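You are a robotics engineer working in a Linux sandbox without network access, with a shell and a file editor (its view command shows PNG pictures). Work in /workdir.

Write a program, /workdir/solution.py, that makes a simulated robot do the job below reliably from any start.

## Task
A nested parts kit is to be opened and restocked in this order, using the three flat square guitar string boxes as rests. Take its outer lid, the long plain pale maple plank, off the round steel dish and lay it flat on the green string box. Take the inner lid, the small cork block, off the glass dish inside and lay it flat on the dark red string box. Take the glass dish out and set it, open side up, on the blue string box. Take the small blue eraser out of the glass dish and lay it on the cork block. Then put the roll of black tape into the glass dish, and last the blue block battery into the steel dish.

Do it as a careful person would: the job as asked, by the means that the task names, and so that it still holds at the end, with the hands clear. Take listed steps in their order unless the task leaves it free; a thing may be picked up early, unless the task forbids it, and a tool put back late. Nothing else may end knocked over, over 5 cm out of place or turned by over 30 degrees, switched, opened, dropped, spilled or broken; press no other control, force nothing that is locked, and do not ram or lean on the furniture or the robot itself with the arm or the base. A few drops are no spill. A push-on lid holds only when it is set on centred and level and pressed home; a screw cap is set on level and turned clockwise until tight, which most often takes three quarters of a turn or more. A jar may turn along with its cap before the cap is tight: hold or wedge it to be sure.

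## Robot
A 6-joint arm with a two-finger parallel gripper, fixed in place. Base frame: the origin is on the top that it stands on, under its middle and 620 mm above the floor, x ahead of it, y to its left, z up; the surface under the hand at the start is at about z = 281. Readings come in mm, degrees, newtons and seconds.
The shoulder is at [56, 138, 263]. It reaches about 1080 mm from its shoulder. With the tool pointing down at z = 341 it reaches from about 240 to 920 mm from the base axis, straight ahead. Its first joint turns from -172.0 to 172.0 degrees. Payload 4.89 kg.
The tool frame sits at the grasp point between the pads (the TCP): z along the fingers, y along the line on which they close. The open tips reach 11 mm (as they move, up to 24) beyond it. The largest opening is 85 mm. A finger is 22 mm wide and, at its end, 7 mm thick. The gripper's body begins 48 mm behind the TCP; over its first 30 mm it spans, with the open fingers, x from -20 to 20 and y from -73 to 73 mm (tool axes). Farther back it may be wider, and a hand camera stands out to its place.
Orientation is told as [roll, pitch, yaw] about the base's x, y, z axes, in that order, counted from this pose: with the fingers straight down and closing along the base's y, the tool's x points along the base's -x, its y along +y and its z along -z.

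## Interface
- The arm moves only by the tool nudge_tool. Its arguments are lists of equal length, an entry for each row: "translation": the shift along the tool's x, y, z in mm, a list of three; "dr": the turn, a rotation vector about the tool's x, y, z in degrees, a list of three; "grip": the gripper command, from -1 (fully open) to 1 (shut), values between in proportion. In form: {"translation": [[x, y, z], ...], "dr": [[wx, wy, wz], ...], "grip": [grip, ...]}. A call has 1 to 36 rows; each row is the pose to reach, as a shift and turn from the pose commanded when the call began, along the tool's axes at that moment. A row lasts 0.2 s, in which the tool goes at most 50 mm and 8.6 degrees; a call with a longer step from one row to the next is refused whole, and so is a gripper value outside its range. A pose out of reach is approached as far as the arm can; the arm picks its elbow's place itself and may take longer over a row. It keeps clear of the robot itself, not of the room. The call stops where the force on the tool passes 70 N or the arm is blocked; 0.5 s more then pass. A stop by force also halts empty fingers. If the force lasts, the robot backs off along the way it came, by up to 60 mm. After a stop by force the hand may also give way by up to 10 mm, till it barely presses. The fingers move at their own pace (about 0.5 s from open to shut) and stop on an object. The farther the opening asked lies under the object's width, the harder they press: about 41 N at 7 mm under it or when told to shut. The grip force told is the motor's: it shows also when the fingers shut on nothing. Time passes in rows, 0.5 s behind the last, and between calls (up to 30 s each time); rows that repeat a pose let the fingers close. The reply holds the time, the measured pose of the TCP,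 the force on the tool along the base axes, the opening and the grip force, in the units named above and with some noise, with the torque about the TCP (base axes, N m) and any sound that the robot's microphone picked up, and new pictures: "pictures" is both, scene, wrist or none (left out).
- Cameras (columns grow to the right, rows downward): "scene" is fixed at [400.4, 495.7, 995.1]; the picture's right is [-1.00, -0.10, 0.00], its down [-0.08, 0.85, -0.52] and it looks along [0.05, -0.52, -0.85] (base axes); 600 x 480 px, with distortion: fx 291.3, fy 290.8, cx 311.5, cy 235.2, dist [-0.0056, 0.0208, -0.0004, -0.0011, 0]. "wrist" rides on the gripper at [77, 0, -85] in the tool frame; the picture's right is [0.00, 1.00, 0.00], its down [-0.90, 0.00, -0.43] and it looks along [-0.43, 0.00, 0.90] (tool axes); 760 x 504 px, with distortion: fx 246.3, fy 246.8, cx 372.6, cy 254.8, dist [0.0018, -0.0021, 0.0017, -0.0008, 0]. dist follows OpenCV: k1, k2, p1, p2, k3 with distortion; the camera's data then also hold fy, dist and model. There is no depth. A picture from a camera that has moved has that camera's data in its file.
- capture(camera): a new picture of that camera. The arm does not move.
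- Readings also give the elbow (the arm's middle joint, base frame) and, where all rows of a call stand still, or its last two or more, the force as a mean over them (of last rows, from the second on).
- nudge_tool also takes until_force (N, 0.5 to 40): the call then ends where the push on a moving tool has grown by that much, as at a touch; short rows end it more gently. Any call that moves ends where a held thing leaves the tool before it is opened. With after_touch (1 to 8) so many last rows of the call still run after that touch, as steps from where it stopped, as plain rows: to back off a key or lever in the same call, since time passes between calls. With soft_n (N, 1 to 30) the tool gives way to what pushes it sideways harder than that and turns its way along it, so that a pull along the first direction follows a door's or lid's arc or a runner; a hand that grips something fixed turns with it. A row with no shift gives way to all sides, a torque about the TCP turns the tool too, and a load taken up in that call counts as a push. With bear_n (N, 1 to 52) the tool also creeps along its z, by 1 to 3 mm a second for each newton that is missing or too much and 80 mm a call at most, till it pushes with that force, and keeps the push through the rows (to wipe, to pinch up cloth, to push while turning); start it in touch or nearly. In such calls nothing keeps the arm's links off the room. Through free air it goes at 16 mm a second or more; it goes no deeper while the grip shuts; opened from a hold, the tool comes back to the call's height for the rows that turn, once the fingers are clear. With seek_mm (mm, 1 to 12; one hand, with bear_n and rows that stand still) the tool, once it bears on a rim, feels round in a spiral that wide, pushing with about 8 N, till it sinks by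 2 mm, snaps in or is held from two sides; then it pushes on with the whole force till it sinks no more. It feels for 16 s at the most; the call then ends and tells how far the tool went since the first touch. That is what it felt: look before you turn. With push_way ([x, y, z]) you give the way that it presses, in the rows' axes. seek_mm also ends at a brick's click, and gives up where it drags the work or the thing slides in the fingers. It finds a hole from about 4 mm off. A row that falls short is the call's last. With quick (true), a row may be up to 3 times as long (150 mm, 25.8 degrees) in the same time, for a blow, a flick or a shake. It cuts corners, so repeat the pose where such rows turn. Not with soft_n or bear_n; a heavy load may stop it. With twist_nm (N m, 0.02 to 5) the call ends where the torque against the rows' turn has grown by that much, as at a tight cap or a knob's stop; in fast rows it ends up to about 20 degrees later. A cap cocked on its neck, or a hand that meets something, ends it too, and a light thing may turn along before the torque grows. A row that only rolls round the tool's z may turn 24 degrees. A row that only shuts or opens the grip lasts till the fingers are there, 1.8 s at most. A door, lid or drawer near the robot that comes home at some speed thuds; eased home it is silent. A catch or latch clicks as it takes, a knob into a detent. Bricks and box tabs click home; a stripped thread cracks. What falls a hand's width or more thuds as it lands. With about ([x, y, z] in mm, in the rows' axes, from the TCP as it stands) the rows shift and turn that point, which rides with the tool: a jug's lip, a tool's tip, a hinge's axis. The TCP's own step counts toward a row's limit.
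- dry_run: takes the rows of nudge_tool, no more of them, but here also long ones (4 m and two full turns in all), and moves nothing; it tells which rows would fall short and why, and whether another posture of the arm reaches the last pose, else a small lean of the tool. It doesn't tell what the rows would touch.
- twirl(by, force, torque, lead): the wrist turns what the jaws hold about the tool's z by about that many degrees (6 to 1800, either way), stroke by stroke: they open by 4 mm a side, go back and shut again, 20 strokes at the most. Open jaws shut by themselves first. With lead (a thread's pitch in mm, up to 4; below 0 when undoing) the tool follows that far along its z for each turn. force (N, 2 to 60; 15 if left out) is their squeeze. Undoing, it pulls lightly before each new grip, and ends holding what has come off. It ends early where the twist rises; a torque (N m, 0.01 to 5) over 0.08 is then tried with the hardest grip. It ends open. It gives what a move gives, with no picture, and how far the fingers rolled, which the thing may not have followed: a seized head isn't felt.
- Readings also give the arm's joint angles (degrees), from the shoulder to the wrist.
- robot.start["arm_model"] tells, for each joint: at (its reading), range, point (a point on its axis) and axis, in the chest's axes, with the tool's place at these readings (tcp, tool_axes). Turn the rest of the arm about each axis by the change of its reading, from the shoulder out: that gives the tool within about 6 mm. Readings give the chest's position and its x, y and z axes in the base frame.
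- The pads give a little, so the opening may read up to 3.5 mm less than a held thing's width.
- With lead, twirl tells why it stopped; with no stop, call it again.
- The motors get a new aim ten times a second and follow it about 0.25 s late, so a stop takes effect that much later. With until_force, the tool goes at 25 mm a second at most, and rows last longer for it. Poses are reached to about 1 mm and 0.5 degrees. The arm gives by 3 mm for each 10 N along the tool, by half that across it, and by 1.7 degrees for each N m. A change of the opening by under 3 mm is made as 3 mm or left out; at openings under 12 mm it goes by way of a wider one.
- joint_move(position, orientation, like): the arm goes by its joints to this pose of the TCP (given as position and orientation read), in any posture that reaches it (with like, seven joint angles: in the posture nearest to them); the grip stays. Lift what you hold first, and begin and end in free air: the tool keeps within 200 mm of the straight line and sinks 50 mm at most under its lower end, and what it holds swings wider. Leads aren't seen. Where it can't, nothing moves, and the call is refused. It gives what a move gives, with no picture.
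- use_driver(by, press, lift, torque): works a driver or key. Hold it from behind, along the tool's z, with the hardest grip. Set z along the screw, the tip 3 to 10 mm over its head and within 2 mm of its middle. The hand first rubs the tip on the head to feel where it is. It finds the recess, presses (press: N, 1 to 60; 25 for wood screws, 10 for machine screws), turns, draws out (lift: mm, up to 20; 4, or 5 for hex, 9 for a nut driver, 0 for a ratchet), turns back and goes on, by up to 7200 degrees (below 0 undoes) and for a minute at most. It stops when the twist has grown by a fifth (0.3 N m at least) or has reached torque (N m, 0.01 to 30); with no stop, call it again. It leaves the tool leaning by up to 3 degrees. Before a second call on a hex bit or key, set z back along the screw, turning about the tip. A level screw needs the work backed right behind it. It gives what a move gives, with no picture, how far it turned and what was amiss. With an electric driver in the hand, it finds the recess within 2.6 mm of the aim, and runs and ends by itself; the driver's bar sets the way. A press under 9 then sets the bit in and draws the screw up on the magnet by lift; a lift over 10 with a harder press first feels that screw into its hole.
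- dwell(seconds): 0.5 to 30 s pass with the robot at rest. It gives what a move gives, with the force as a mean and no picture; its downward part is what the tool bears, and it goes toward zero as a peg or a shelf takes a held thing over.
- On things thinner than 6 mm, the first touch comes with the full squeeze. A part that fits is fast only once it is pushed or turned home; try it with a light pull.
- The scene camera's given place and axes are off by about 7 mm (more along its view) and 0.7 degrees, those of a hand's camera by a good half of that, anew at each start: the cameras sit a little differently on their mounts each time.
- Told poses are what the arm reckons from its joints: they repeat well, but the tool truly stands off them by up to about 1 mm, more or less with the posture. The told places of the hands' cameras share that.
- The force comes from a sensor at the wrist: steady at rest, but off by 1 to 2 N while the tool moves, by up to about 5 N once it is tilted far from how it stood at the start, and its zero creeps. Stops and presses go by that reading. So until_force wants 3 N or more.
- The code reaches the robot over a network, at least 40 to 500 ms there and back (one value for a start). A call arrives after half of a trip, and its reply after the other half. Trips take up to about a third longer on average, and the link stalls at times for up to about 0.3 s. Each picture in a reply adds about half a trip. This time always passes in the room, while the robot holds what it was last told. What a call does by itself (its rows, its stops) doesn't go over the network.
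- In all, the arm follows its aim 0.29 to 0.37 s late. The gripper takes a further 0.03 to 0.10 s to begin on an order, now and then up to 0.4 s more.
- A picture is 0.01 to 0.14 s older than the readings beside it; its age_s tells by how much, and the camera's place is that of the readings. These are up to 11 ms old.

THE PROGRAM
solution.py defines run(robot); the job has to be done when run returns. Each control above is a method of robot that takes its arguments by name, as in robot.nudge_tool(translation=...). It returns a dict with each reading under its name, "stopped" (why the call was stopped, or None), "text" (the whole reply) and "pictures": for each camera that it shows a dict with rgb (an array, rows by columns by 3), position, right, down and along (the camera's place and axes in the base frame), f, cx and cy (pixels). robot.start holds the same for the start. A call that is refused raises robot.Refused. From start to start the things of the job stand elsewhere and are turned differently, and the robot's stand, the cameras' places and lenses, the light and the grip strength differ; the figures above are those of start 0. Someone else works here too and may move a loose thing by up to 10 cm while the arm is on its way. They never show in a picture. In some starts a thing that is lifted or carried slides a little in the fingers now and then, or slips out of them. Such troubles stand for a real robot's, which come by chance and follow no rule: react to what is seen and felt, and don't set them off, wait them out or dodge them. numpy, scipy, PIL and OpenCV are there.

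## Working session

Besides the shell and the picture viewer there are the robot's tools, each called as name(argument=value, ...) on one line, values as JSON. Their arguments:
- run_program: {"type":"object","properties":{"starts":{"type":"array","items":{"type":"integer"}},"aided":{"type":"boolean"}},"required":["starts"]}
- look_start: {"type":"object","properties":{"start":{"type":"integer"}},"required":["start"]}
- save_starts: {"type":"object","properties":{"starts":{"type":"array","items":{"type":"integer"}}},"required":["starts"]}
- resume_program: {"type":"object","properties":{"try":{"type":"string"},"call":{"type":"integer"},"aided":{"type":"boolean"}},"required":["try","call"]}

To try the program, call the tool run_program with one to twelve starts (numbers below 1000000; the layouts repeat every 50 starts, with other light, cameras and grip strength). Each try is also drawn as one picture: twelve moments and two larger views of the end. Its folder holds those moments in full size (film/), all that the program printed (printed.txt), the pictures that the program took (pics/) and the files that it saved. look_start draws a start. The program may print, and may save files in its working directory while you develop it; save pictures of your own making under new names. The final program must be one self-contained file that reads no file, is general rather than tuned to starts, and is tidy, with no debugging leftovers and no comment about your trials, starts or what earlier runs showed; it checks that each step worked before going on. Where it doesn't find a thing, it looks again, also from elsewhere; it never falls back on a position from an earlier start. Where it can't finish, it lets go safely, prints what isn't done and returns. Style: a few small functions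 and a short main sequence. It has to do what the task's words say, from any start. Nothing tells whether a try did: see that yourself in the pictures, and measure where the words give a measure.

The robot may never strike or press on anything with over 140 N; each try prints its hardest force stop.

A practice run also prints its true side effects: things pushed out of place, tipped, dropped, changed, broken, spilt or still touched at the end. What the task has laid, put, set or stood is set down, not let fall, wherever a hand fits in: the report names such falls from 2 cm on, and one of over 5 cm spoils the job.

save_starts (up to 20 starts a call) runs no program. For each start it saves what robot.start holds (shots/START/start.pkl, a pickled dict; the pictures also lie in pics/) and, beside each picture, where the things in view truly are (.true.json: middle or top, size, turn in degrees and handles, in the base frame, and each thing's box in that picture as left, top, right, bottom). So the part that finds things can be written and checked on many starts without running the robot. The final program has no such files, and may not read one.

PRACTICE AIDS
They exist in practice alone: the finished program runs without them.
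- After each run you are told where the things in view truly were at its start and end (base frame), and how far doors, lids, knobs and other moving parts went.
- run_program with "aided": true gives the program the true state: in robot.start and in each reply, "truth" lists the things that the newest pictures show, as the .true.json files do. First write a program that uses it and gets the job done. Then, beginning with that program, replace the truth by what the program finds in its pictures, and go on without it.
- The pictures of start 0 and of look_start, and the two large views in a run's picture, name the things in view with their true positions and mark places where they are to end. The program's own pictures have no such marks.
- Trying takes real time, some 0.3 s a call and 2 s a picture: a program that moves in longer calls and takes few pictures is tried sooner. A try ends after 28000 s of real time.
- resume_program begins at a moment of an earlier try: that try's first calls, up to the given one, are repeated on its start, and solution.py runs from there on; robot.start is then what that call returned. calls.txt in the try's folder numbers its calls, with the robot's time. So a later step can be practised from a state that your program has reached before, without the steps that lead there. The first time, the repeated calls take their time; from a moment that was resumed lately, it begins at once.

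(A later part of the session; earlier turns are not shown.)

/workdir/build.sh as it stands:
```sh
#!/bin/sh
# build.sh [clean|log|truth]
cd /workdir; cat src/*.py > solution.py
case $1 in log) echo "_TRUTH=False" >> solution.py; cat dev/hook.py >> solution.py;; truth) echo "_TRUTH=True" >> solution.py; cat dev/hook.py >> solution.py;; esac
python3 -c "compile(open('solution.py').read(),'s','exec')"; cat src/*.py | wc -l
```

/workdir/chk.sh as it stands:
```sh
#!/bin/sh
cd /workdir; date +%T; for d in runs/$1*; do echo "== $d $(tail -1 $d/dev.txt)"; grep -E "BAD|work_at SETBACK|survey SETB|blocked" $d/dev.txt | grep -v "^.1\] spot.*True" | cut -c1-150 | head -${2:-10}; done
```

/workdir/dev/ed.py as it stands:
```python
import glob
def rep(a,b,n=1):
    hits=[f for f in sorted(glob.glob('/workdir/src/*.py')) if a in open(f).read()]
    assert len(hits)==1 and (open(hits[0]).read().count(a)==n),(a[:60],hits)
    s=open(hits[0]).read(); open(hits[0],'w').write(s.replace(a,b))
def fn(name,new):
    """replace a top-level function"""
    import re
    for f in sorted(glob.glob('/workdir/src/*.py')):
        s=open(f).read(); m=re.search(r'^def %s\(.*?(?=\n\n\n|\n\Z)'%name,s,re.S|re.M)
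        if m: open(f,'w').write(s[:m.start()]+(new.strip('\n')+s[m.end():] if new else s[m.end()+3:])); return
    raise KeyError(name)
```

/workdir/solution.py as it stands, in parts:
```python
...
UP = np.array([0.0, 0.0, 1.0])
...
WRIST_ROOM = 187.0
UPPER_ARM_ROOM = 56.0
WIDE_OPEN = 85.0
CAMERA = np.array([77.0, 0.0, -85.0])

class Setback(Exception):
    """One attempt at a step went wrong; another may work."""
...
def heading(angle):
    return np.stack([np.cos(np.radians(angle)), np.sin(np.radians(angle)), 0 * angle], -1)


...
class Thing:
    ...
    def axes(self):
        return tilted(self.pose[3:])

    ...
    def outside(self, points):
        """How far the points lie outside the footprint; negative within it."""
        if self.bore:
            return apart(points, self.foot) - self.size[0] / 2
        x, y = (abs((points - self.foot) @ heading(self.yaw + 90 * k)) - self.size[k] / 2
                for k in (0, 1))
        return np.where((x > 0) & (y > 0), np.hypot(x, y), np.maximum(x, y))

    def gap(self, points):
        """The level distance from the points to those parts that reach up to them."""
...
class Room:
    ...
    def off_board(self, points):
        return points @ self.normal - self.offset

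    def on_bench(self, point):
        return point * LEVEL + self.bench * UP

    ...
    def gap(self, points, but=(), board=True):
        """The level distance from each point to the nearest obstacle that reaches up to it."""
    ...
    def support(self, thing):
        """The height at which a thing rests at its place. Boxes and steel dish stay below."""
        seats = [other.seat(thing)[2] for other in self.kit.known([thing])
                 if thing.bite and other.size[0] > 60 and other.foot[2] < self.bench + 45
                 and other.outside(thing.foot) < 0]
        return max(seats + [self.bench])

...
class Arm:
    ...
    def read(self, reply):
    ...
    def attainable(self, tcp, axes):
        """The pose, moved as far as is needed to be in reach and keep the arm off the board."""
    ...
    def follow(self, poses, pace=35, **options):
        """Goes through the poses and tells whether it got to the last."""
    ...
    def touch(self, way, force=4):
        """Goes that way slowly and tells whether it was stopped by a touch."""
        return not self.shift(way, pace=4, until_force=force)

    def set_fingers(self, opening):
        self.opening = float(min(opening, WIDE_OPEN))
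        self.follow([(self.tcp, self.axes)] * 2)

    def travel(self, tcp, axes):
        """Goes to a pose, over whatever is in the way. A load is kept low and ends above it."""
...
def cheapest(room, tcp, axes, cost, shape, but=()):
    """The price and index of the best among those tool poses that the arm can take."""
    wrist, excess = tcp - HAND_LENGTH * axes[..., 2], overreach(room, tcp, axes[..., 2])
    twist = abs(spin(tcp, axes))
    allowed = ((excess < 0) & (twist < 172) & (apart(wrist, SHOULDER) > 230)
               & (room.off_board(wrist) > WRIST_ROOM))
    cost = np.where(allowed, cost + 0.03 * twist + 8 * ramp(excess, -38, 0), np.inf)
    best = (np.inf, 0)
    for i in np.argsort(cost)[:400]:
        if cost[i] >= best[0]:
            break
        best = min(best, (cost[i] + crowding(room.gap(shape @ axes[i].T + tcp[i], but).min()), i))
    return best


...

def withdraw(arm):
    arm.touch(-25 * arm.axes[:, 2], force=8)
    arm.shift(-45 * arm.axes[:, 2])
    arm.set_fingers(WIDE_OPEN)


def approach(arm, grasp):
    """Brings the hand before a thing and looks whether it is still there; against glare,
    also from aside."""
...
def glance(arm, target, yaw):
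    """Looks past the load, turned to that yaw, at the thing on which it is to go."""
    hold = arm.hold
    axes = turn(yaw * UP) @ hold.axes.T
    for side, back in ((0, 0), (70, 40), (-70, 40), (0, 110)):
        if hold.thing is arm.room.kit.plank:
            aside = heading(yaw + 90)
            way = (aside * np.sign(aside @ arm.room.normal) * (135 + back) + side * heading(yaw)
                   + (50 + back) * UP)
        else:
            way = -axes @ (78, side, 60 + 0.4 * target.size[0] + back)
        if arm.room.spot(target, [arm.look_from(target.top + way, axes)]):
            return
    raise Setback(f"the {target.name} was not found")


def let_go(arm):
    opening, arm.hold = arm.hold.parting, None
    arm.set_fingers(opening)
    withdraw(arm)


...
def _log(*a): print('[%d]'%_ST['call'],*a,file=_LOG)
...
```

run_program(starts=[79,4,38,85,106,34], aided=true)

```text
start 79: the program ran to its end; ended at 501 s after 231 calls; force stops 0; side effects: none; picture: runs/025_start79/film.png
truly, at the start (base frame, mm): maple blank middle [680.0, 200.0, 342.0], turned 180.0 degrees; green string box middle [649.0, -8.0, 286.0], turned -94.0 degrees; red string box middle [698.0, 375.0, 286.0], turned -85.0 degrees; glass dish middle [680.0, 200.0, 307.0], turned 180.0 degrees; blue string box middle [460.0, 234.0, 286.0], turned 1.0 degrees; black insulating tape middle [865.0, 3.0, 290.0], turned -14.0 degrees; block battery middle [1108.0, -14.0, 305.0], turned 51.0 degrees; steel parts dish middle [680.0, 200.0, 302.0], turned 180.0 degrees; lab beaker middle [515.0, -70.0, 329.0], turned 180.0 degrees; kitchen scale middle [360.0, 0.0, 290.0], turned 180.0 degrees; kitchen scale tare button middle [305.0, 86.0, 300.0], slid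 to -0.0 (shut 0.0, open 2.0)
truly, at the end (base frame, mm): maple blank middle [649.0, -6.0, 301.0], turned 165.0 degrees; green string box middle [649.0, -8.0, 285.0], turned -94.0 degrees; cork sanding block middle [699.0, 374.0, 296.0], turned -165.0 degrees; red string box middle [698.0, 375.0, 286.0], turned -85.0 degrees; glass dish middle [460.0, 233.0, 302.0], turned -134.0 degrees; blue string box middle [460.0, 234.0, 286.0], turned 1.0 degrees; blue fret eraser middle [699.0, 375.0, 304.0], turned -134.0 degrees; black insulating tape middle [459.0, 229.0, 303.0], turned 35.0 degrees; block battery middle [676.0, 197.0, 319.0], turned -15.0 degrees; steel parts dish middle [680.0, 200.0, 302.0], turned 180.0 degrees; kitchen scale tare button middle [305.0, 86.0, 300.0], slid to -0.0 (shut 0.0, open 2.0); kitchen scale middle [360.0, 0.0, 290.0], turned 180.0 degrees; lab beaker middle [515.0, -70.0, 329.0], turned 180.0 degrees
truly, parts that move: kitchen scale tare button slides from 0 (shut) to 2 (open) mm: -0 at the start, -0 to -0 on the way, -0 at the end; white jig wire turns from -8 (shut) to 22 (open) degrees: 12 at the start, 12 to 12 on the way, 12 at the end; red pliers handle turns from 0 (shut) to 32 (open) degrees: -0 at the start, -0 to -0 on the way, -0 at the end

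start 4: the program ran to its end; ended at 532 s after 231 calls; force stops 0; side effects: none; picture: runs/025_start4/film.png
truly, at the start (base frame, mm): maple blank middle [680.0, 150.0, 342.0], turned 180.0 degrees; green string box middle [771.0, -131.0, 286.0], turned -102.0 degrees; red string box middle [731.0, 307.0, 286.0], turned 40.0 degrees; glass dish middle [680.0, 150.0, 307.0], turned 180.0 degrees; blue string box middle [429.0, 345.0, 286.0], turned 83.0 degrees; black insulating tape middle [831.0, -9.0, 290.0], turned 86.0 degrees; block battery middle [926.0, -66.0, 305.0], turned 5.0 degrees; steel parts dish middle [680.0, 150.0, 302.0], turned 180.0 degrees; kitchen scale tare button middle [305.0, 36.0, 300.0], slid to -0.0 (shut 0.0, open 2.0); kitchen scale middle [360.0, -50.0, 290.0], turned 180.0 degrees; lab beaker middle [515.0, -120.0, 329.0], turned 180.0 degrees
truly, at the end (base frame, mm): maple blank middle [775.0, -111.0, 301.0], turned 171.0 degrees; cork sanding block middle [733.0, 307.0, 296.0], turned 178.0 degrees; red string box middle [731.0, 307.0, 286.0], turned 40.0 degrees; glass dish middle [430.0, 345.0, 302.0], turned 179.0 degrees; blue string box middle [429.0, 345.0, 286.0], turned 83.0 degrees; blue fret eraser middle [732.0, 306.0, 304.0], turned -96.0 degrees; black insulating tape middle [431.0, 340.0, 303.0], turned 116.0 degrees; block battery middle [680.0, 148.0, 319.0], turned 79.0 degrees; steel parts dish middle [680.0, 150.0, 302.0], turned 180.0 degrees
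truly, parts that move: kitchen scale tare button slides from 0 (shut) to 2 (open) mm: -0 at the start, -0 to -0 on the way, -0 at the end; white jig wire turns from -8 (shut) to 22 (open) degrees: 12 at the start, 12 to 12 on the way, 12 at the end; red pliers handle turns from 0 (shut) to 32 (open) degrees: -0 at the start, -0 to -0 on the way, -0 at the end
Setback: the eraser slipped out of the fingers.

start 38: the program ran to its end; ended at 599 s after 251 calls; force stops 0; side effects: none; picture: runs/025_start38/film.png
truly, at the start (base frame, mm): maple blank middle [250.0, -680.0, 342.0], turned 90.0 degrees; green string box middle [-18.0, -676.0, 286.0], turned -119.0 degrees; red string box middle [399.0, -585.0, 286.0], turned -12.0 degrees; glass dish middle [250.0, -680.0, 307.0], turned 90.0 degrees; blue string box middle [294.0, -384.0, 286.0], turned -72.0 degrees; black insulating tape middle [62.0, -846.0, 290.0], turned 16.0 degrees; block battery middle [232.0, -981.0, 305.0], turned -82.0 degrees; steel parts dish middle [250.0, -680.0, 302.0], turned 90.0 degrees; kitchen scale tare button middle [136.0, -305.0, 300.0], slid to -0.0 (shut 0.0, open 2.0); kitchen scale middle [50.0, -360.0, 290.0], turned 90.0 degrees
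truly, at the end (base frame, mm): maple blank middle [15.0, -686.0, 301.0], turned 66.0 degrees; green string box middle [13.0, -683.0, 286.0], turned -120.0 degrees; cork sanding block middle [400.0, -586.0, 296.0], turned 105.0 degrees; red string box middle [399.0, -585.0, 286.0], turned -12.0 degrees; glass dish middle [293.0, -385.0, 302.0], turned 136.0 degrees; blue string box middle [294.0, -384.0, 286.0], turned -72.0 degrees; blue fret eraser middle [400.0, -585.0, 304.0], turned 121.0 degrees; black insulating tape middle [291.0, -387.0, 303.0], turned 80.0 degrees; block battery middle [250.0, -678.0, 308.0], turned -70.0 degrees; steel parts dish middle [250.0, -680.0, 302.0], turned 90.0 degrees; kitchen scale tare button middle [136.0, -305.0, 300.0], slid to -0.0 (shut 0.0, open 2.0); kitchen scale middle [50.0, -360.0, 290.0], turned 90.0 degrees; lab beaker middle [-20.0, -515.0, 329.0], turned 90.0 degrees
truly, parts that move: kitchen scale tare button slides from 0 (shut) to 2 (open) mm: -0 at the start, -0 to -0 on the way, -0 at the end; red pliers handle turns from 0 (shut) to 32 (open) degrees: -0 at the start, -0 to -0 on the way, -0 at the end; white jig wire turns from -8 (shut) to 22 (open) degrees: 12 at the start, 12 to 12 on the way, 12 at the end
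Setback: the battery slipped out of the fingers.

start 85: the program ran to its end; ended at 508 s after 215 calls; force stops 0; side effects: none; picture: runs/025_start85/film.png
truly, at the start (base frame, mm): maple blank middle [680.0, 150.0, 342.0], turned 180.0 degrees; green string box middle [737.0, -41.0, 286.0], turned 159.0 degrees; red string box middle [504.0, 359.0, 286.0], turned 179.0 degrees; glass dish middle [680.0, 150.0, 307.0], turned 180.0 degrees; blue string box middle [471.0, 150.0, 286.0], turned 31.0 degrees; black insulating tape middle [864.0, 78.0, 290.0], turned -17.0 degrees; block battery middle [1100.0, 159.0, 305.0], turned -98.0 degrees; steel parts dish middle [680.0, 150.0, 302.0], turned 180.0 degrees; lab beaker middle [515.0, -120.0, 329.0], turned 180.0 degrees; kitchen scale middle [360.0, -50.0, 290.0], turned 180.0 degrees; kitchen scale tare button middle [305.0, 36.0, 300.0], slid to -0.0 (shut 0.0, open 2.0)
truly, at the end (base frame, mm): maple blank middle [739.0, -40.0, 301.0], turned 171.0 degrees; green string box middle [737.0, -41.0, 285.0], turned 159.0 degrees; cork sanding block middle [504.0, 359.0, 296.0], turned -166.0 degrees; red string box middle [504.0, 359.0, 286.0], turned 179.0 degrees; glass dish middle [471.0, 148.0, 302.0], turned -163.0 degrees; blue string box middle [471.0, 150.0, 286.0], turned 31.0 degrees; blue fret eraser middle [504.0, 360.0, 304.0], turned -164.0 degrees; black insulating tape middle [470.0, 145.0, 303.0], turned -18.0 degrees; block battery middle [683.0, 150.0, 319.0], turned -86.0 degrees; steel parts dish middle [680.0, 150.0, 302.0], turned 180.0 degrees; kitchen scale tare button middle [305.0, 36.0, 300.0], slid to -0.0 (shut 0.0, open 2.0); kitchen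 scale middle [360.0, -50.0, 290.0], turned 180.0 degrees; lab beaker middle [515.0, -120.0, 329.0], turned 180.0 degrees
truly, parts that move: kitchen scale tare button slides from 0 (shut) to 2 (open) mm: -0 at the start, -0 to -0 on the way, -0 at the end; red pliers handle turns from 0 (shut) to 32 (open) degrees: -0 at the start, -0 to -0 on the way, -0 at the end; white jig wire turns from -8 (shut) to 22 (open) degrees: 12 at the start, 12 to 12 on the way, 12 at the end

start 106: the program ran to its end; ended at 511 s after 233 calls; force stops 0; side effects: none; picture: runs/025_start106/film.png
truly, at the start (base frame, mm): maple blank middle [680.0, 200.0, 342.0], turned 180.0 degrees; green string box middle [666.0, -12.0, 286.0], turned 168.0 degrees; red string box middle [729.0, 399.0, 286.0], turned -75.0 degrees; glass dish middle [680.0, 200.0, 307.0], turned 180.0 degrees; blue string box middle [540.0, 259.0, 286.0], turned -177.0 degrees; black insulating tape middle [916.0, -5.0, 290.0], turned 157.0 degrees; block battery middle [1057.0, -2.0, 305.0], turned -70.0 degrees; steel parts dish middle [680.0, 200.0, 302.0], turned 180.0 degrees; lab beaker middle [515.0, -70.0, 329.0], turned 180.0 degrees; kitchen scale middle [360.0, 0.0, 290.0], turned 180.0 degrees; kitchen scale tare button middle [305.0, 86.0, 300.0], slid to -0.0 (shut 0.0, open 2.0)
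truly, at the end (base frame, mm): maple blank middle [667.0, -12.0, 301.0], turned 147.0 degrees; green string box middle [666.0, -12.0, 285.0], turned 168.0 degrees; cork sanding block middle [731.0, 399.0, 296.0], turned -166.0 degrees; red string box middle [729.0, 398.0, 286.0], turned -75.0 degrees; glass dish middle [542.0, 261.0, 302.0], turned 180.0 degrees; blue string box middle [540.0, 259.0, 286.0], turned -177.0 degrees; blue fret eraser middle [731.0, 399.0, 304.0], turned -166.0 degrees; black insulating tape middle [542.0, 257.0, 303.0], turned -145.0 degrees; block battery middle [678.0, 199.0, 319.0], turned 12.0 degrees; steel parts dish middle [680.0, 200.0, 302.0], turned 180.0 degrees; lab beaker middle [515.0, -70.0, 329.0], turned 180.0 degrees; kitchen scale tare button middle [305.0, 86.0, 300.0], slid to -0.0 (shut 0.0, open 2.0); kitchen scale middle [360.0, 0.0, 290.0], turned 180.0 degrees
truly, parts that move: kitchen scale tare button slides from 0 (shut) to 2 (open) mm: -0 at the start, -0 to -0 on the way, -0 at the end; red pliers handle turns from 0 (shut) to 32 (open) degrees: -0 at the start, -0 to -0 on the way, -0 at the end; white jig wire turns from -8 (shut) to 22 (open) degrees: 12 at the start, 12 to 12 on the way, 12 at the end

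start 34: the program ran to its end; ended at 438 s after 214 calls; force stops 0; side effects: none; picture: runs/025_start34/film.png
truly, at the start (base frame, mm): maple blank middle [680.0, 200.0, 342.0], turned 180.0 degrees; green string box middle [519.0, 58.0, 286.0], turned 93.0 degrees; red string box middle [731.0, 402.0, 286.0], turned 164.0 degrees; glass dish middle [680.0, 200.0, 307.0], turned 180.0 degrees; blue string box middle [605.0, 341.0, 286.0], turned 2.0 degrees; black insulating tape middle [943.0, 34.0, 290.0], turned -172.0 degrees; block battery middle [1098.0, 198.0, 305.0], turned -143.0 degrees; steel parts dish middle [680.0, 200.0, 302.0], turned 180.0 degrees; kitchen scale tare button middle [305.0, 86.0, 300.0], slid to -0.0 (shut 0.0, open 2.0); kitchen scale middle [360.0, 0.0, 290.0], turned 180.0 degrees
truly, at the end (base frame, mm): maple blank middle [532.0, 66.0, 301.0], turned 126.0 degrees; green string box middle [519.0, 58.0, 285.0], turned 93.0 degrees; cork sanding block middle [731.0, 403.0, 296.0], turned -165.0 degrees; red string box middle [731.0, 402.0, 286.0], turned 164.0 degrees; glass dish middle [604.0, 339.0, 302.0], turned -135.0 degrees; blue string box middle [605.0, 341.0, 286.0], turned 2.0 degrees; blue fret eraser middle [729.0, 403.0, 304.0], turned -135.0 degrees; black insulating tape middle [606.0, 345.0, 303.0], turned -140.0 degrees; block battery middle [679.0, 199.0, 319.0], turned -42.0 degrees; steel parts dish middle [680.0, 200.0, 302.0], turned 180.0 degrees; yellow polishing cloth middle [907.0, 297.0, 283.0], its own corners [[967.0, 387.0, 282.0], [815.0, 357.0, 283.0], [853.0, 209.0, 284.0], [999.0, 237.0, 283.0]], 97% lying open; lab beaker middle [515.0, -70.0, 329.0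], turned 180.0 degrees; kitchen scale tare button middle [305.0, 86.0, 300.0], slid to -0.0 (shut 0.0, open 2.0); spare control knob middle [920.0, 100.0, 288.0], turned 180.0 degrees
truly, parts that move: kitchen scale tare button slides from 0 (shut) to 2 (open) mm: -0 at the start, -0 to -0 on the way, -0 at the end; white jig wire turns from -8 (shut) to 22 (open) degrees: 12 at the start, 12 to 12 on the way, 12 at the end; red pliers handle turns from 0 (shut) to 32 (open) degrees: -0 at the start, -0 to -0 on the way, -0 at the end
```

```bash
cd /workdir && for s in 4 38; do grep -B2 -A9 "held thing left" runs/025_start$s/dev.txt | cut -c1-170; echo; done; ./chk.sh 025 4
```

```text
[132]    nudge 3  [430.0, 345.1, 319.7] [0.2, -0.1, -1.0] F [0.6, 0.5, 0.4] w 9.4  
[133] pick done (18.4s)
[134]    nudge 18  [723.3, 329.5, 383.9] [0.1, 0.2, 9.7] F [-0.3, 0.4, -0.1] w 0.0 stopped in row 14: the held thing left the tool; the commanded pose is now the measured
[134] set_down SETBACK the eraser slipped out of the fingers
[134] work_at SETBACK the eraser slipped out of the fingers
[135]    nudge 8 8 [723.3, 329.3, 408.9] [0.1, 0.1, 9.6] F [0.5, 1.2, -0.1] w 0.0  
[137]    nudge 3  [723.3, 329.3, 454.3] [0.1, 0.1, 9.6] F [0.2, 0.9, 0.4] w 85.3  
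[141] spot eraser 2 True 1.07 [665.4 325.  281.5] 40 (36, 9, 4) err [ 0.4 -1.   0.5] yaw -0 tilt 180
[145] spot eraser 2 True 1.35 [665.7 324.6 281.5] 38 (36, 9, 4) err [ 0.7 -1.4  0.5] yaw -2 tilt 180
[145] plan_move eraser>cork block []: 55 [661.9 327.  305.3] lean 0 spin 49  | 57 [727.3 305.3 326.3] lean 0 spin 6 -> [731.7 305.9 302.5] 98 (0.4s)
[147] spot eraser 1 True 1.33 [666.3 324.6 281.5] 38 (36, 9, 4) err [ 1.3 -1.4  0.5] yaw -2 tilt 180
[148]    nudge 3  [662.2, 327.0, 401.5] [0.0, 0.2, -31.7] F [0.5, 0.1, -0.1] w 61.2  

[198]    nudge 3  [231.7, -977.9, 315.3] [-0.1, -42.0, -78.7] F [-2.1, -2.8, 0.3] w 17.7  
[199] pick done (23.1s)
[200]    nudge 16  [244.4, -657.7, 462.8] [0.2, -42.0, -78.9] F [-2.0, -2.9, -0.2] w 0.0 stopped in row 16: the held thing left the tool; the commanded pose is now the me
[200] set_down SETBACK the battery slipped out of the fingers
[200] work_at SETBACK the battery slipped out of the fingers
[201]    nudge 8 8 [241.0, -641.3, 481.4] [0.2, -42.0, -78.9] F [-2.0, -3.2, -0.4] w 0.0  
[203]    nudge 3  [235.4, -612.0, 514.6] [0.2, -42.0, -78.9] F [-2.1, -2.9, -0.3] w 85.1  
[207] spot battery 2 True 0.30 [ 252.3 -699.   294.4] 115 (45, 17, 26) err [ 1.3 -3.  -0.6] yaw 40 tilt 90
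[211] spot battery 2 True 0.53 [ 251.3 -697.8  294.4] 114 (45, 17, 26) err [ 0.3 -1.8 -0.6] yaw 39 tilt 90
[211] spot steel dish 2 True 1.09 [ 250.3 -679.9  280.4] 0 (148, 148, 42) err [ 0.3  0.1 -0.6] yaw 0 tilt 0
[211] plan_move battery>steel dish []: 1 [ 251.3 -697.8  321.2] lean 0 spin -19  | 1 [ 250.3 -679.9  321.2] lean 0 spin -4 -> [ 250.3 -679.9  294.4] 99 (0.8s)
[213] spot battery 1 True 0.38 [ 254.3 -704.1  294.4] 114 (45, 17, 26) err [ 3.3 -8.1 -0.6] yaw 39 tilt 90 BAD

05:23:02
== runs/025_start106 [233] end clock 510.9 real 814
[1] spot red box 1 False 0.37 None 0 (100, 100, 9) BAD
[3] spot red box 1 True 0.75 [733.7 391.7 281. ] 13 (100, 100, 9) err [ 4.7 -7.3  0. ] yaw -2 tilt 0 BAD
== runs/025_start34 [214] end clock 437.6 real 729
[1] spot red box 1 False 0.33 None 0 (100, 100, 9) BAD
[3] spot red box 1 True 0.70 [733.4 395.7 281. ] 74 (100, 100, 9) err [ 2.4 -6.3  0. ] yaw -0 tilt 0 BAD
[188]    nudge 4  [720.4, 165.4, 363.0] [0.2, 53.4, -41.7] F [0.6, 0.2, 1.0] w 31.5 stopped in row 4: the arm was blocked (forearm on something outsid
== runs/025_start38 [251] end clock 598.7 real 907
[200] work_at SETBACK the battery slipped out of the fingers
[213] spot battery 1 True 0.38 [ 254.3 -704.1  294.4] 114 (45, 17, 26) err [ 3.3 -8.1 -0.6] yaw 39 tilt 90 BAD
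== runs/025_start4 [231] end clock 532.0 real 838
[134] work_at SETBACK the eraser slipped out of the fingers
== runs/025_start79 [231] end clock 500.7 real 782
== runs/025_start85 [215] end clock 508.0 real 749
[104] spot glass dish 1 False 0.14 [679.4 149.2 294.1] 0 (84, 84, 24) err [-0.6  0.2 -0.9] yaw 0 tilt 0 BAD
```

```bash
cd /workdir && grep -B8 -A8 "blocked" runs/025_start34/dev.txt | cut -c1-220; grep -E "find_back|find_bench" runs/025_start34/dev.txt runs/023_start84/dev.txt runs/02[01]_start[38]4/dev.txt; grep -c blocked runs/*/dev.txt | grep -v ":0"; grep -E "^ *18[6-9]" runs/025_start34/calls.txt | cut -c1-400; grep -h "plan_move battery" runs/02[0-5]_start*/dev.txt | cut -c1-150
```

```text
[178]    nudge 3  [1049.7, 180.1, 345.5] [0.0, 54.2, -161.6] F [-1.5, 1.6, 0.2] w 40.7  
[179]    nudge 13 4 [1084.4, 191.9, 319.4] [0.0, 54.2, -161.6] F [-1.5, 1.4, -0.2] w 40.7  
[180]    nudge 3  [1084.4, 191.8, 319.8] [0.0, 54.2, -161.6] F [-0.9, 1.2, 0.1] w 17.7  
[181] pick done (19.2s)
[183] spot steel dish 1 True 0.75 [678.6 200.3 280.9] 0 (148, 148, 42) err [-1.4  0.3 -0.1] yaw 0 tilt 0
[185]    nudge 17 4 [690.3, 189.6, 333.9] [0.1, 53.8, -41.8] F [0.7, 0.6, 1.8] w 17.7 stopped in row 12: the force on the tool changed by as much as was asked; the commanded pose now lies on the r 
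[186]    nudge 3  [691.3, 189.9, 333.7] [0.1, 53.8, -41.8] F [0.5, 0.3, 1.5] w 31.5  
[187]    nudge 8 8 [706.3, 176.1, 348.7] [0.1, 53.8, -41.8] F [0.7, 0.2, 0.8] w 31.5  
[188]    nudge 4  [720.4, 165.4, 363.0] [0.2, 53.4, -41.7] F [0.6, 0.2, 1.0] w 31.5 stopped in row 4: the arm was blocked (forearm on something outside); the commanded pose is now the measured o 
[189]    nudge 3  [720.4, 165.5, 363.0] [0.1, 53.4, -41.7] F [0.2, 0.1, 0.6] w 85.1  
[189] set_down done (24.7s)
[189] work_at battery False (57.7s)
[193] spot battery 2 True 0.59 [679.1 199.1 294.9] 321 (26, 17, 45) err [ 0.1  0.1 -0.1] yaw 3 tilt 0
[193] spot steel dish 2 True 1.10 [680.  199.8 280.9] 0 (148, 148, 42) err [ 0.  -0.2 -0.1] yaw 0 tilt 0
[193] work_at battery True (9.3s)
[197] spot maple plank 2 True 0.89 [532.   65.3 289.9] 126 (300, 70, 22) err [-0.  -0.7 -0.1] yaw -0 tilt 0
[197] spot green box 2 True 0.81 [518.3  57.2 280.9] 3 (100, 100, 9) err [-0.7 -0.8 -0.1] yaw -0 tilt 0
runs/025_start34/dev.txt:[20] find_back_board 90.0 345.0 (5.9s)
runs/025_start34/dev.txt:[20] find_bench_end 240.0 (0.0s)
runs/023_start84/dev.txt:[24] find_back_board 90.0 344.0 (1.9s)
runs/023_start84/dev.txt:[24] find_bench_end 239.0 (0.0s)
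runs/021_start84/dev.txt:[20] find_back_board 90.0 344.0 (3.7s)
runs/021_start84/dev.txt:[20] find_bench_end 239.0 (0.0s)
runs/012_start15/dev.txt:1
runs/012_start2/dev.txt:1
runs/012_start29/dev.txt:10
runs/012_start34/dev.txt:10
runs/023_start84/dev.txt:1
runs/025_start34/dev.txt:1
186 388.1 s nudge_tool
187 390.4 s nudge_tool
188 391.7 s nudge_tool
189 393.4 s nudge_tool
[173] plan_move battery>steel dish []: none | none (0.1s)
[173] plan_move battery>bench []: none | none (0.1s)
[177] plan_move battery>steel dish []: none | none (0.1s)
[177] plan_move battery>bench []: none | none (0.1s)
[181] plan_move battery>steel dish []: none | none (0.1s)
[181] plan_move battery>bench []: none | none (0.1s)
[185] plan_move battery>steel dish []: none | none (0.1s)
[185] plan_move battery>bench []: none | none (0.1s)
[189] plan_move battery>steel dish []: none | none (0.1s)
[189] plan_move battery>bench []: none | none (0.1s)
[193] plan_move battery>steel dish []: none | none (0.1s)
[193] plan_move battery>bench []: none | none (0.2s)
[197] plan_move battery>steel dish []: none | none (0.1s)
[197] plan_move battery>bench []: none | none (0.1s)
[201] plan_move battery>steel dish []: none | none (0.1s)
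[201] plan_move battery>bench []: none | none (0.1s)
[205] plan_move battery>steel dish []: none | none (0.1s)
[205] plan_move battery>bench []: none | none (0.1s)
[209] plan_move battery>steel dish []: none | none (0.2s)
[209] plan_move battery>bench []: none | none (0.1s)
[213] plan_move battery>steel dish []: none | none (0.1s)
[213] plan_move battery>bench []: none | none (0.1s)
[217] plan_move battery>steel dish []: none | none (0.2s)
[217] plan_move battery>bench []: none | none (0.2s)
[221] plan_move battery>steel dish []: none | none (0.1s)
[221] plan_move battery>bench []: none | none (0.1s)
[225] plan_move battery>steel dish []: none | none (0.1s)
[225] plan_move battery>bench []: none | none (0.1s)
[191] plan_move battery>steel dish []: 5 [580.4 663.1 321.3] lean 6 spin -8  | 5 [339.5 620.4 335.3] lean 6 spin 4 -> [340.2 621.1 294.8] 141 (0.2s)
[173] plan_move battery>steel dish []: 46 [  95.  -886.5  320.8] lean 12 spin -77  | 49 [ 248.8 -680.5  335.7] lean 0 spin -81 -> [ 248.8 -680.5  294.
[185] plan_move battery>steel dish []: 47 [  94.7 -886.9  320.8] lean 12 spin 104  | 50 [ 248.8 -680.5  335.7] lean 0 spin 39 -> [ 248.8 -680.5  294.9
[199] plan_move battery>steel dish []: 63 [  94.7 -886.4  320.7] lean 13 spin -71  | 65 [ 248.6 -679.4  335.6] lean 6 spin -4 -> [ 248.8 -680.5  294.9
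[211] plan_move battery>steel dish []: 65 [  94.7 -886.8  320.8] lean 12 spin 98  | 68 [ 248.8 -680.5  335.7] lean 0 spin 8 -> [ 248.8 -680.5  294.9] 
[187] plan_move battery>steel dish []: 13 [ 232.  -977.7  315.1] lean 42 spin -7  | 13 [ 248.5 -674.   329.1] lean 42 spin -5 -> [ 249.4 -679.3  294.4
[173] plan_move battery>steel dish []: 22 [1011.7   22.4  315.4] lean 42 spin 48  | 24 [675.7 200.3 329.4] lean 42 spin 1 -> [680.9 200.7 294.8] 95 (0
[172] plan_move battery>steel dish []: 33 [925.5 -63.  320.4] lean 18 spin 79  | 35 [676.8 150.5 334.4] lean 18 spin 15 -> [679.4 149.9 294.9] 78 (1.0
[173] plan_move battery>steel dish []: 12 [925.8  29.4 319.1] lean 24 spin 63  | 14 [676.7 198.7 333.1] lean 24 spin 13 -> [680.2 198.3 294.5] 264 (0.
[190] plan_move battery>steel dish []: 1 [ 116.5 -802.3  321.8] lean 0 spin 35  | 2 [ 248.9 -677.3  335.8] lean 0 spin 0 -> [ 248.9 -677.3  295. ] 274
[172] plan_move battery>steel dish []: 6 [905.4   4.  320.5] lean 0 spin 42  | 8 [678.3 148.7 334.5] lean 0 spin 22 -> [678.3 148.7 293.7] 159 (0.6s)
[191] plan_move battery>steel dish []: 23 [  -1.7 -920.8  315.8] lean 42 spin 22  | 24 [ 248.9 -674.5  329.8] lean 42 spin 15 -> [ 247.9 -679.7  295.1
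[190] plan_move battery>steel dish []: 4 [845.6  27.2 321.9] lean 6 spin -59  | 5 [681.2 198.4 335.9] lean 6 spin -45 -> [680.6 197.6 295.2] 53 (0.2s)
[214] plan_move battery>steel dish []: 118 [995.3   8.9 325.5] lean 48 spin -118  | 120 [684.6 217.8 339.5] lean 48 spin -45 -> [680.3 199.3 294.6] -1
[199] plan_move battery>steel dish []: 11 [942.7  12.7 319.5] lean 24 spin 12  | 11 [675.3 198.4 333.5] lean 24 spin 11 -> [678.8 198.1 294.9] 266 (0.
[221] plan_move battery>steel dish []: 14 [960.6 -31.  318.6] lean 30 spin 50  | 16 [675.2 197.8 332.6] lean 30 spin 5 -> [679.3 197.9 295.1] 271 (0.1
[172] plan_move battery>steel dish []: 9 [  20.4 -847.9  320. ] lean 24 spin 64  | 11 [ 249.5 -677.4  334. ] lean 24 spin 1 -> [ 249.7 -680.9  295.3] 
[178] plan_move battery>steel dish []: 21 [979.3   0.3 315.5] lean 42 spin 61  | 23 [673.7 198.9 329.5] lean 42 spin 12 -> [678.9 198.3 294.9] 264 (0.
[196] plan_move battery>steel dish []: 50 [1054.6   -0.6  315.7] lean 42 spin 22  | 52 [678.1 202.5 329.7] lean 42 spin 80 -> [680.7 197.8 295. ] 118 
[213] plan_move battery>steel dish []: 63 [976.4  79.4 311.6] lean 13 spin -5  | 64 [677.8 197.8 325.6] lean 12 spin 6 -> [680.7 197.8 295. ] 271 (0.4
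[172] plan_move battery>steel dish []: 13 [929.5  13.9 321. ] lean 12 spin 72  | 15 [676.9 199.4 335. ] lean 12 spin 8 -> [678.8 199.4 294.7] 178 (0.2
[189] plan_move battery>steel dish []: 0 [861.4  93.  321. ] lean 0 spin -12  | 0 [679.9 198.6 335. ] lean 0 spin -3 -> [679.9 198.6 294.2] 9 (0.2s)
[216] plan_move battery>steel dish []: 113 [1081.3   -7.9  324. ] lean 54 spin 11  | 115 [662.8 214.6 338. ] lean 54 spin 54 -> [679.4 198.8 294.8] 13
[175] plan_move battery>steel dish []: 73 [1082.9  193.2  319. ] lean 54 spin 168  | 77 [665.5 188.8 333. ] lean 54 spin 147 -> [678.4 199.3 294.4] 39
[170] plan_move battery>steel dish []: 59 [1085.1  157.1  321.7] lean 48 spin -2  | 59 [663.8 150.1 335.7] lean 48 spin 7 -> [678.9 148.6 294.3] 264 (
[173] plan_move battery>steel dish []: 42 [  92.5 -891.1  321.3] lean 12 spin -81  | 44 [ 248.4 -678.5  335.5] lean 0 spin -50 -> [ 248.4 -678.5  294.
[179] plan_move battery>steel dish []: 68 [1083.3  192.1  319.2] lean 54 spin 168  | 72 [690.7 188.7 333.2] lean 54 spin 23 -> [678.1 199.6 294.6] 319
[187] plan_move battery>steel dish []: 118 [1084.4   -7.8  325.1] lean 54 spin 7  | 120 [653.8 203.8 339.1] lean 54 spin 17 -> [678.  198.2 294.5] 77 
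[193] plan_move battery>steel dish []: 50 [1054.3   -0.2  315.7] lean 42 spin 23  | 53 [675.3 196.8 329.7] lean 42 spin -6 -> [680.5 197.9 295. ] 192 
[174] plan_move battery>steel dish []: 68 [1084.2  191.7  319.5] lean 54 spin 169  | 72 [691.4 187.  333.5] lean 54 spin 23 -> [679.  198.  294.9] 318
[192] plan_move battery>steel dish []: 13 [ 231.7 -977.7  315.1] lean 42 spin -8  | 13 [ 248.2 -673.8  329.1] lean 42 spin -7 -> [ 249.3 -679.   294.4
[211] plan_move battery>steel dish []: 1 [ 251.3 -697.8  321.2] lean 0 spin -19  | 1 [ 250.3 -679.9  321.2] lean 0 spin -4 -> [ 250.3 -679.9  294.4] 9
[191] plan_move battery>steel dish []: 32 [926.1 -65.2 321. ] lean 18 spin 77  | 34 [676.7 148.5 335. ] lean 18 spin 8 -> [679.4 148.2 295.5] 264 (0.7
[190] plan_move battery>steel dish []: 118 [1086.7   -9.   322.9] lean 54 spin -167  | 121 [682.1 220.3 337. ] lean 54 spin -43 -> [678.2 198.  294.4]
[175] plan_move battery>steel dish []: 59 [1085.3  156.9  321.5] lean 48 spin -3  | 59 [663.7 149.8 335.5] lean 48 spin 6 -> [678.8 148.5 294.1] 265 (
```

```bash
cd /workdir/dev && cat > e22.py <<'EOF'
from ed import *
rep('''               & (room.off_board(wrist) > WRIST_ROOM))
''','''               & (room.off_board(wrist) > WRIST_ROOM)
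               & (room.off_board(wrist - RETREAT * axes[..., 2]) > WRIST_ROOM))
''')
rep('''WIDE_OPEN = 85.0
''','''RETREAT = 70.0
WIDE_OPEN = 85.0
''')
fn('withdraw','''
def withdraw(arm):
    """Draws the hand back along its fingers, gently at first, and opens it."""
    clear = arm.attainable(arm.tcp - RETREAT * arm.axes[:, 2], arm.axes)
    arm.touch(-25 * arm.axes[:, 2], force=8)
    arm.follow([clear], pace=20)
    arm.set_fingers(WIDE_OPEN)
''')
rep('''    for side, back in ((0, 0), (70, 40), (-70, 40), (0, 110)):''','''    for side, back in ((0, 0), (70, 55), (-70, 55), (0, 125)):''')
rep('''(78, side, 60 + 0.4 * target.size[0] + back)''','''(75, side, 35 + 0.4 * target.size[0] + back)''')
EOF
python3 e22.py; cat > askew.py <<'EOF'

# ---- practice set-up: lay things askew on an edge once
_sd=set_down; _DONE=set(); _RNG=[]
def set_down(arm,target):
    kit=arm.room.kit; thing=arm.hold.thing
    if not _RNG: _RNG.append(np.random.default_rng(int(abs(kit.red.foot[0])*1000)))
    rng=_RNG[0]
    if thing.name in _DONE or thing.name not in _ASKEW or not target.colour: return _sd(arm,target)
    _DONE.add(thing.name)
    prop=target if thing in (kit.eraser,kit.tape) else kit.steel
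    ds=heading(np.arange(0,360,10.)); best=None
    for d in ds:
        r=next(r for r in range(200) if prop.outside(prop.foot+r*d)>0)
        p=prop.top+(r+0.1*thing.size[1])*d; q=arm.room.on_bench(p+0.5*thing.size[0]*d)
        m=min(arm.room.gap(q[None]+UP,[thing,prop,kit.red,kit.blue])[0],60)+min(arm.room.off_board(q)-230,0)+rng.uniform(0,10)
        if best is None or m>best[0]: best=(m,p)
    p=best[1]
    if thing is kit.plank:
        d=heading(thing.yaw); d*=-np.sign(d@arm.room.along); p=kit.steel.top+15*UP+85*d
    arm.travel(p-arm.axes@arm.hold.foot,arm.axes); arm.touch(-70*UP); let_go(arm)
    thing.foot[2]=arm.room.support(thing); thing.dropped=True
    _log('LAID ASKEW',thing.name); raise Setback('practice: laid askew '+thing.name)
EOF
cd .. && ./build.sh log && echo "_ASKEW={'cork block','glass dish','eraser','tape','battery'}" >> solution.py && cat dev/askew.py >> solution.py && python3 -c "compile(open('solution.py').read(),'s','exec')"
```

```text
1310
```

run_program(starts=[0,3,10], aided=true)

```text
start 0: the program ran to its end; ended at 658 s after 277 calls; force stops 0; side effects: cork block doesn't lie flat; glass dish doesn't lie flat; picture: runs/026_start0/film.png
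truly, at the start (base frame, mm): maple blank middle [680.0, 200.0, 342.0], turned 180.0 degrees; green string box middle [630.0, -80.0, 286.0], turned -71.0 degrees; red string box middle [679.0, 380.0, 286.0], turned 57.0 degrees; glass dish middle [680.0, 200.0, 307.0], turned 180.0 degrees; blue string box middle [516.0, 406.0, 286.0], turned -61.0 degrees; black insulating tape middle [743.0, 39.0, 290.0], turned -18.0 degrees; block battery middle [946.0, 12.0, 305.0], turned 71.0 degrees; steel parts dish middle [680.0, 200.0, 302.0], turned 180.0 degrees; kitchen scale tare button middle [305.0, 86.0, 300.0], slid to -0.0 (shut 0.0, open 2.0); kitchen scale middle [360.0, 0.0, 290.0], turned 180.0 degrees; lab beaker middle [515.0, -70.0, 329.0], turned 180.0 degrees
truly, at the end (base frame, mm): maple blank middle [635.0, -29.0, 301.0], turned 153.0 degrees; green string box middle [630.0, -40.0, 285.0], turned -71.0 degrees; cork sanding block middle [658.0, 320.0, 299.0], turned -168.0 degrees; red string box middle [680.0, 380.0, 286.0], turned 57.0 degrees; glass dish middle [611.0, 332.0, 304.0], turned -168.0 degrees; blue string box middle [516.0, 406.0, 286.0], turned -61.0 degrees; blue fret eraser middle [602.0, 306.0, 293.0], turned 155.0 degrees; black insulating tape middle [743.0, 39.0, 290.0], turned -18.0 degrees; block battery middle [946.0, 12.0, 305.0], turned 71.0 degrees; steel parts dish middle [680.0, 200.0, 302.0], turned -180.0 degrees; yellow polishing cloth middle [907.0, 297.0, 283.0], its own corners [[966.0, 387.0, 282.0], [815.0, 358.0, 283.0], [853.0, 210.0, 284.0], [999.0, 237.0, 283.0]], 97% lying open; kitchen scale tare button middle [305.0, 86.0, 300.0], slid to -0.0 (shut 0.0, open 2.0); lab beaker middle [515.0, -70.0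, 329.0], turned 180.0 degrees
truly, parts that move: kitchen scale tare button slides from 0 (shut) to 2 (open) mm: -0 at the start, -0 to -0 on the way, -0 at the end; white jig wire turns from -8 (shut) to 22 (open) degrees: 12 at the start, 12 to 12 on the way, 12 at the end; red pliers handle turns from 0 (shut) to 32 (open) degrees: -0 at the start, -0 to -0 on the way, -0 at the end
Setback: practice: laid askew cork block.
Setback: practice: laid askew glass dish.
Setback: the fingers met something on their way to the eraser.
Setback: practice: laid askew eraser.
Setback: the eraser did not come to rest on the cork block.
Setback: the eraser did not come to rest on the bench.
Setback: the eraser did not come to rest on the bench.
Setback: the eraser did not come to rest on the bench.
Setback: the eraser did not come to rest on the bench.
Setback: the eraser did not come to rest on the bench.
Setback: the eraser did not come to rest on the bench.
Setback: the eraser did not come to rest on the bench.
Setback: the eraser did not come to rest on the bench.
Setback: the eraser did not come to rest on the bench.
Setback: the eraser did not come to rest on the bench.
Setback: the eraser did not come to rest on the bench.
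Not done: the eraser was not seen to rest on the cork block.
Not done: the tape was not seen to rest on the glass dish.
Not done: the battery was not seen to rest on the steel dish.

start 3: the program ran to its end; ended at 386 s after 185 calls; force stops 0; side effects: glass dish tipped; glass dish doesn't lie flat; picture: runs/026_start3/film.png
truly, at the start (base frame, mm): maple blank middle [250.0, -680.0, 342.0], turned 90.0 degrees; green string box middle [89.0, -616.0, 286.0], turned -11.0 degrees; red string box middle [456.0, -724.0, 286.0], turned 66.0 degrees; glass dish middle [250.0, -680.0, 307.0], turned 90.0 degrees; blue string box middle [310.0, -491.0, 286.0], turned -12.0 degrees; black insulating tape middle [207.0, -836.0, 290.0], turned -11.0 degrees; block battery middle [17.0, -848.0, 305.0], turned 17.0 degrees; steel parts dish middle [250.0, -680.0, 302.0], turned 90.0 degrees; kitchen scale tare button middle [136.0, -305.0, 300.0], slid to -0.0 (shut 0.0, open 2.0); kitchen scale middle [50.0, -360.0, 290.0], turned 90.0 degrees; lab beaker middle [-20.0, -515.0, 329.0], turned 90.0 degrees
truly, at the end (base frame, mm): maple blank middle [91.0, -615.0, 301.0], turned 81.0 degrees; green string box middle [89.0, -616.0, 286.0], turned -11.0 degrees; cork sanding block middle [457.0, -720.0, 296.0], turned 105.0 degrees; red string box middle [456.0, -724.0, 286.0], turned 66.0 degrees; glass dish middle [261.0, -776.0, 317.0], turned 65.0 degrees; blue string box middle [310.0, -491.0, 286.0], turned -12.0 degrees; blue fret eraser middle [277.0, -788.0, 295.0], turned 31.0 degrees; black insulating tape middle [207.0, -836.0, 290.0], turned -11.0 degrees; block battery middle [17.0, -848.0, 305.0], turned 17.0 degrees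; steel parts dish middle [250.0, -680.0, 302.0], turned 90.0 degrees; spare control knob middle [150.0, -920.0, 288.0], turned 90.0 degrees; spare control knob middle [138.0, -960.0, 288.0], turned 90.0 degrees; yellow polishing cloth middle [347.0, -907.0, 283.0], its own corners [[437.0, -966.0, 282.0], [408.0, -814.0, 283.0], [260.0, -853.0, 284.0], [288.0, -999.0, 283.0]], 97% lying open; lab beaker middle [-20.0, -515.0, 329.0], turned 90.0 degrees; spare control knob middle [150.0, -1000.0, 288.0], turned 90.0 degrees; spare machine head middle [264.0, -1030.0, 297.0], turned 30.0 degrees
truly, parts that move: kitchen scale tare button slides from 0 (shut) to 2 (open) mm: -0 at the start, -0 to -0 on the way, -0 at the end; red pliers handle turns from 0 (shut) to 32 (open) degrees: -0 at the start, -0 to -0 on the way, -0 at the end; white jig wire turns from -8 (shut) to 22 (open) degrees: 12 at the start, 12 to 12 on the way, 12 at the end
Setback: practice: laid askew cork block.
Setback: practice: laid askew glass dish.
Setback: the glass dish is out of reach.
Setback: the glass dish is out of reach.
Setback: the glass dish is out of reach.
Setback: the glass dish is out of reach.
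Setback: the glass dish is out of reach.
Setback: the glass dish is out of reach.
Setback: the glass dish is out of reach.
Setback: the glass dish is out of reach.
Setback: the glass dish is out of reach.
Setback: the glass dish is out of reach.
Setback: the glass dish is out of reach.
Setback: the glass dish is out of reach.
Setback: the glass dish is out of reach.
Not done: the glass dish was not seen to rest on the blue box.
Not done: the eraser was not seen to rest on the cork block.
Not done: the tape was not seen to rest on the glass dish.
Not done: the battery was not seen to rest on the steel dish.

start 10: the program ran to its end; ended at 929 s after 442 calls; force stops 0; side effects: glass dish doesn't lie flat; picture: runs/026_start10/film.png
truly, at the start (base frame, mm): maple blank middle [680.0, 200.0, 342.0], turned 180.0 degrees; green string box middle [702.0, -41.0, 286.0], turned 111.0 degrees; red string box middle [521.0, 305.0, 286.0], turned -95.0 degrees; glass dish middle [680.0, 200.0, 307.0], turned 180.0 degrees; blue string box middle [366.0, 331.0, 286.0], turned 150.0 degrees; black insulating tape middle [829.0, 96.0, 290.0], turned 43.0 degrees; block battery middle [930.0, 12.0, 305.0], turned -75.0 degrees; steel parts dish middle [680.0, 200.0, 302.0], turned 180.0 degrees; lab beaker middle [515.0, -70.0, 329.0], turned 180.0 degrees; kitchen scale middle [360.0, 0.0, 290.0], turned 180.0 degrees; kitchen scale tare button middle [305.0, 86.0, 300.0], slid to -0.0 (shut 0.0, open 2.0)
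truly, at the end (base frame, mm): maple blank middle [704.0, -36.0, 301.0], turned 159.0 degrees; green string box middle [702.0, -41.0, 285.0], turned 111.0 degrees; cork sanding block middle [531.0, 308.0, 296.0], turned -161.0 degrees; red string box middle [522.0, 305.0, 286.0], turned -95.0 degrees; glass dish middle [446.0, 278.0, 299.0], turned 156.0 degrees; blue string box middle [366.0, 331.0, 286.0], turned 150.0 degrees; blue fret eraser middle [453.0, 279.0, 294.0], turned 135.0 degrees; black insulating tape middle [829.0, 96.0, 290.0], turned 43.0 degrees; block battery middle [930.0, 12.0, 305.0], turned -75.0 degrees; steel parts dish middle [680.0, 200.0, 302.0], turned -180.0 degrees; kitchen scale tare button middle [305.0, 86.0, 300.0], slid to -0.0 (shut 0.0, open 2.0); kitchen scale middle [360.0, 0.0, 290.0], turned 180.0 degrees
truly, parts that move: kitchen scale tare button slides from 0 (shut) to 2 (open) mm: -0 at the start, -0 to -0 on the way, -0 at the end; red pliers handle turns from 0 (shut) to 32 (open) degrees: -0 at the start, -0 to -0 on the way, -0 at the end; white jig wire turns from -8 (shut) to 22 (open) degrees: 12 at the start, 12 to 12 on the way, 12 at the end
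Setback: practice: laid askew cork block.
Setback: practice: laid askew glass dish.
Setback: the fingers met something on their way to the glass dish.
Setback: the glass dish was not found.
Setback: the fingers met something on their way to the eraser.
Setback: the fingers met something on their way to the eraser.
Setback: the fingers met something on their way to the eraser.
Setback: practice: laid askew eraser.
Setback: the fingers met something on their way to the eraser.
Setback: the fingers met something on their way to the eraser.
Setback: the fingers met something on their way to the eraser.
Setback: the fingers met something on their way to the eraser.
Setback: the fingers met something on their way to the eraser.
Setback: the fingers met something on their way to the eraser.
Setback: the fingers met something on their way to the eraser.
Setback: the eraser has moved.
Setback: the eraser has moved.
Not done: the eraser was not seen to rest on the cork block.
Not done: the tape was not seen to rest on the glass dish.
Not done: the battery was not seen to rest on the steel dish.
```

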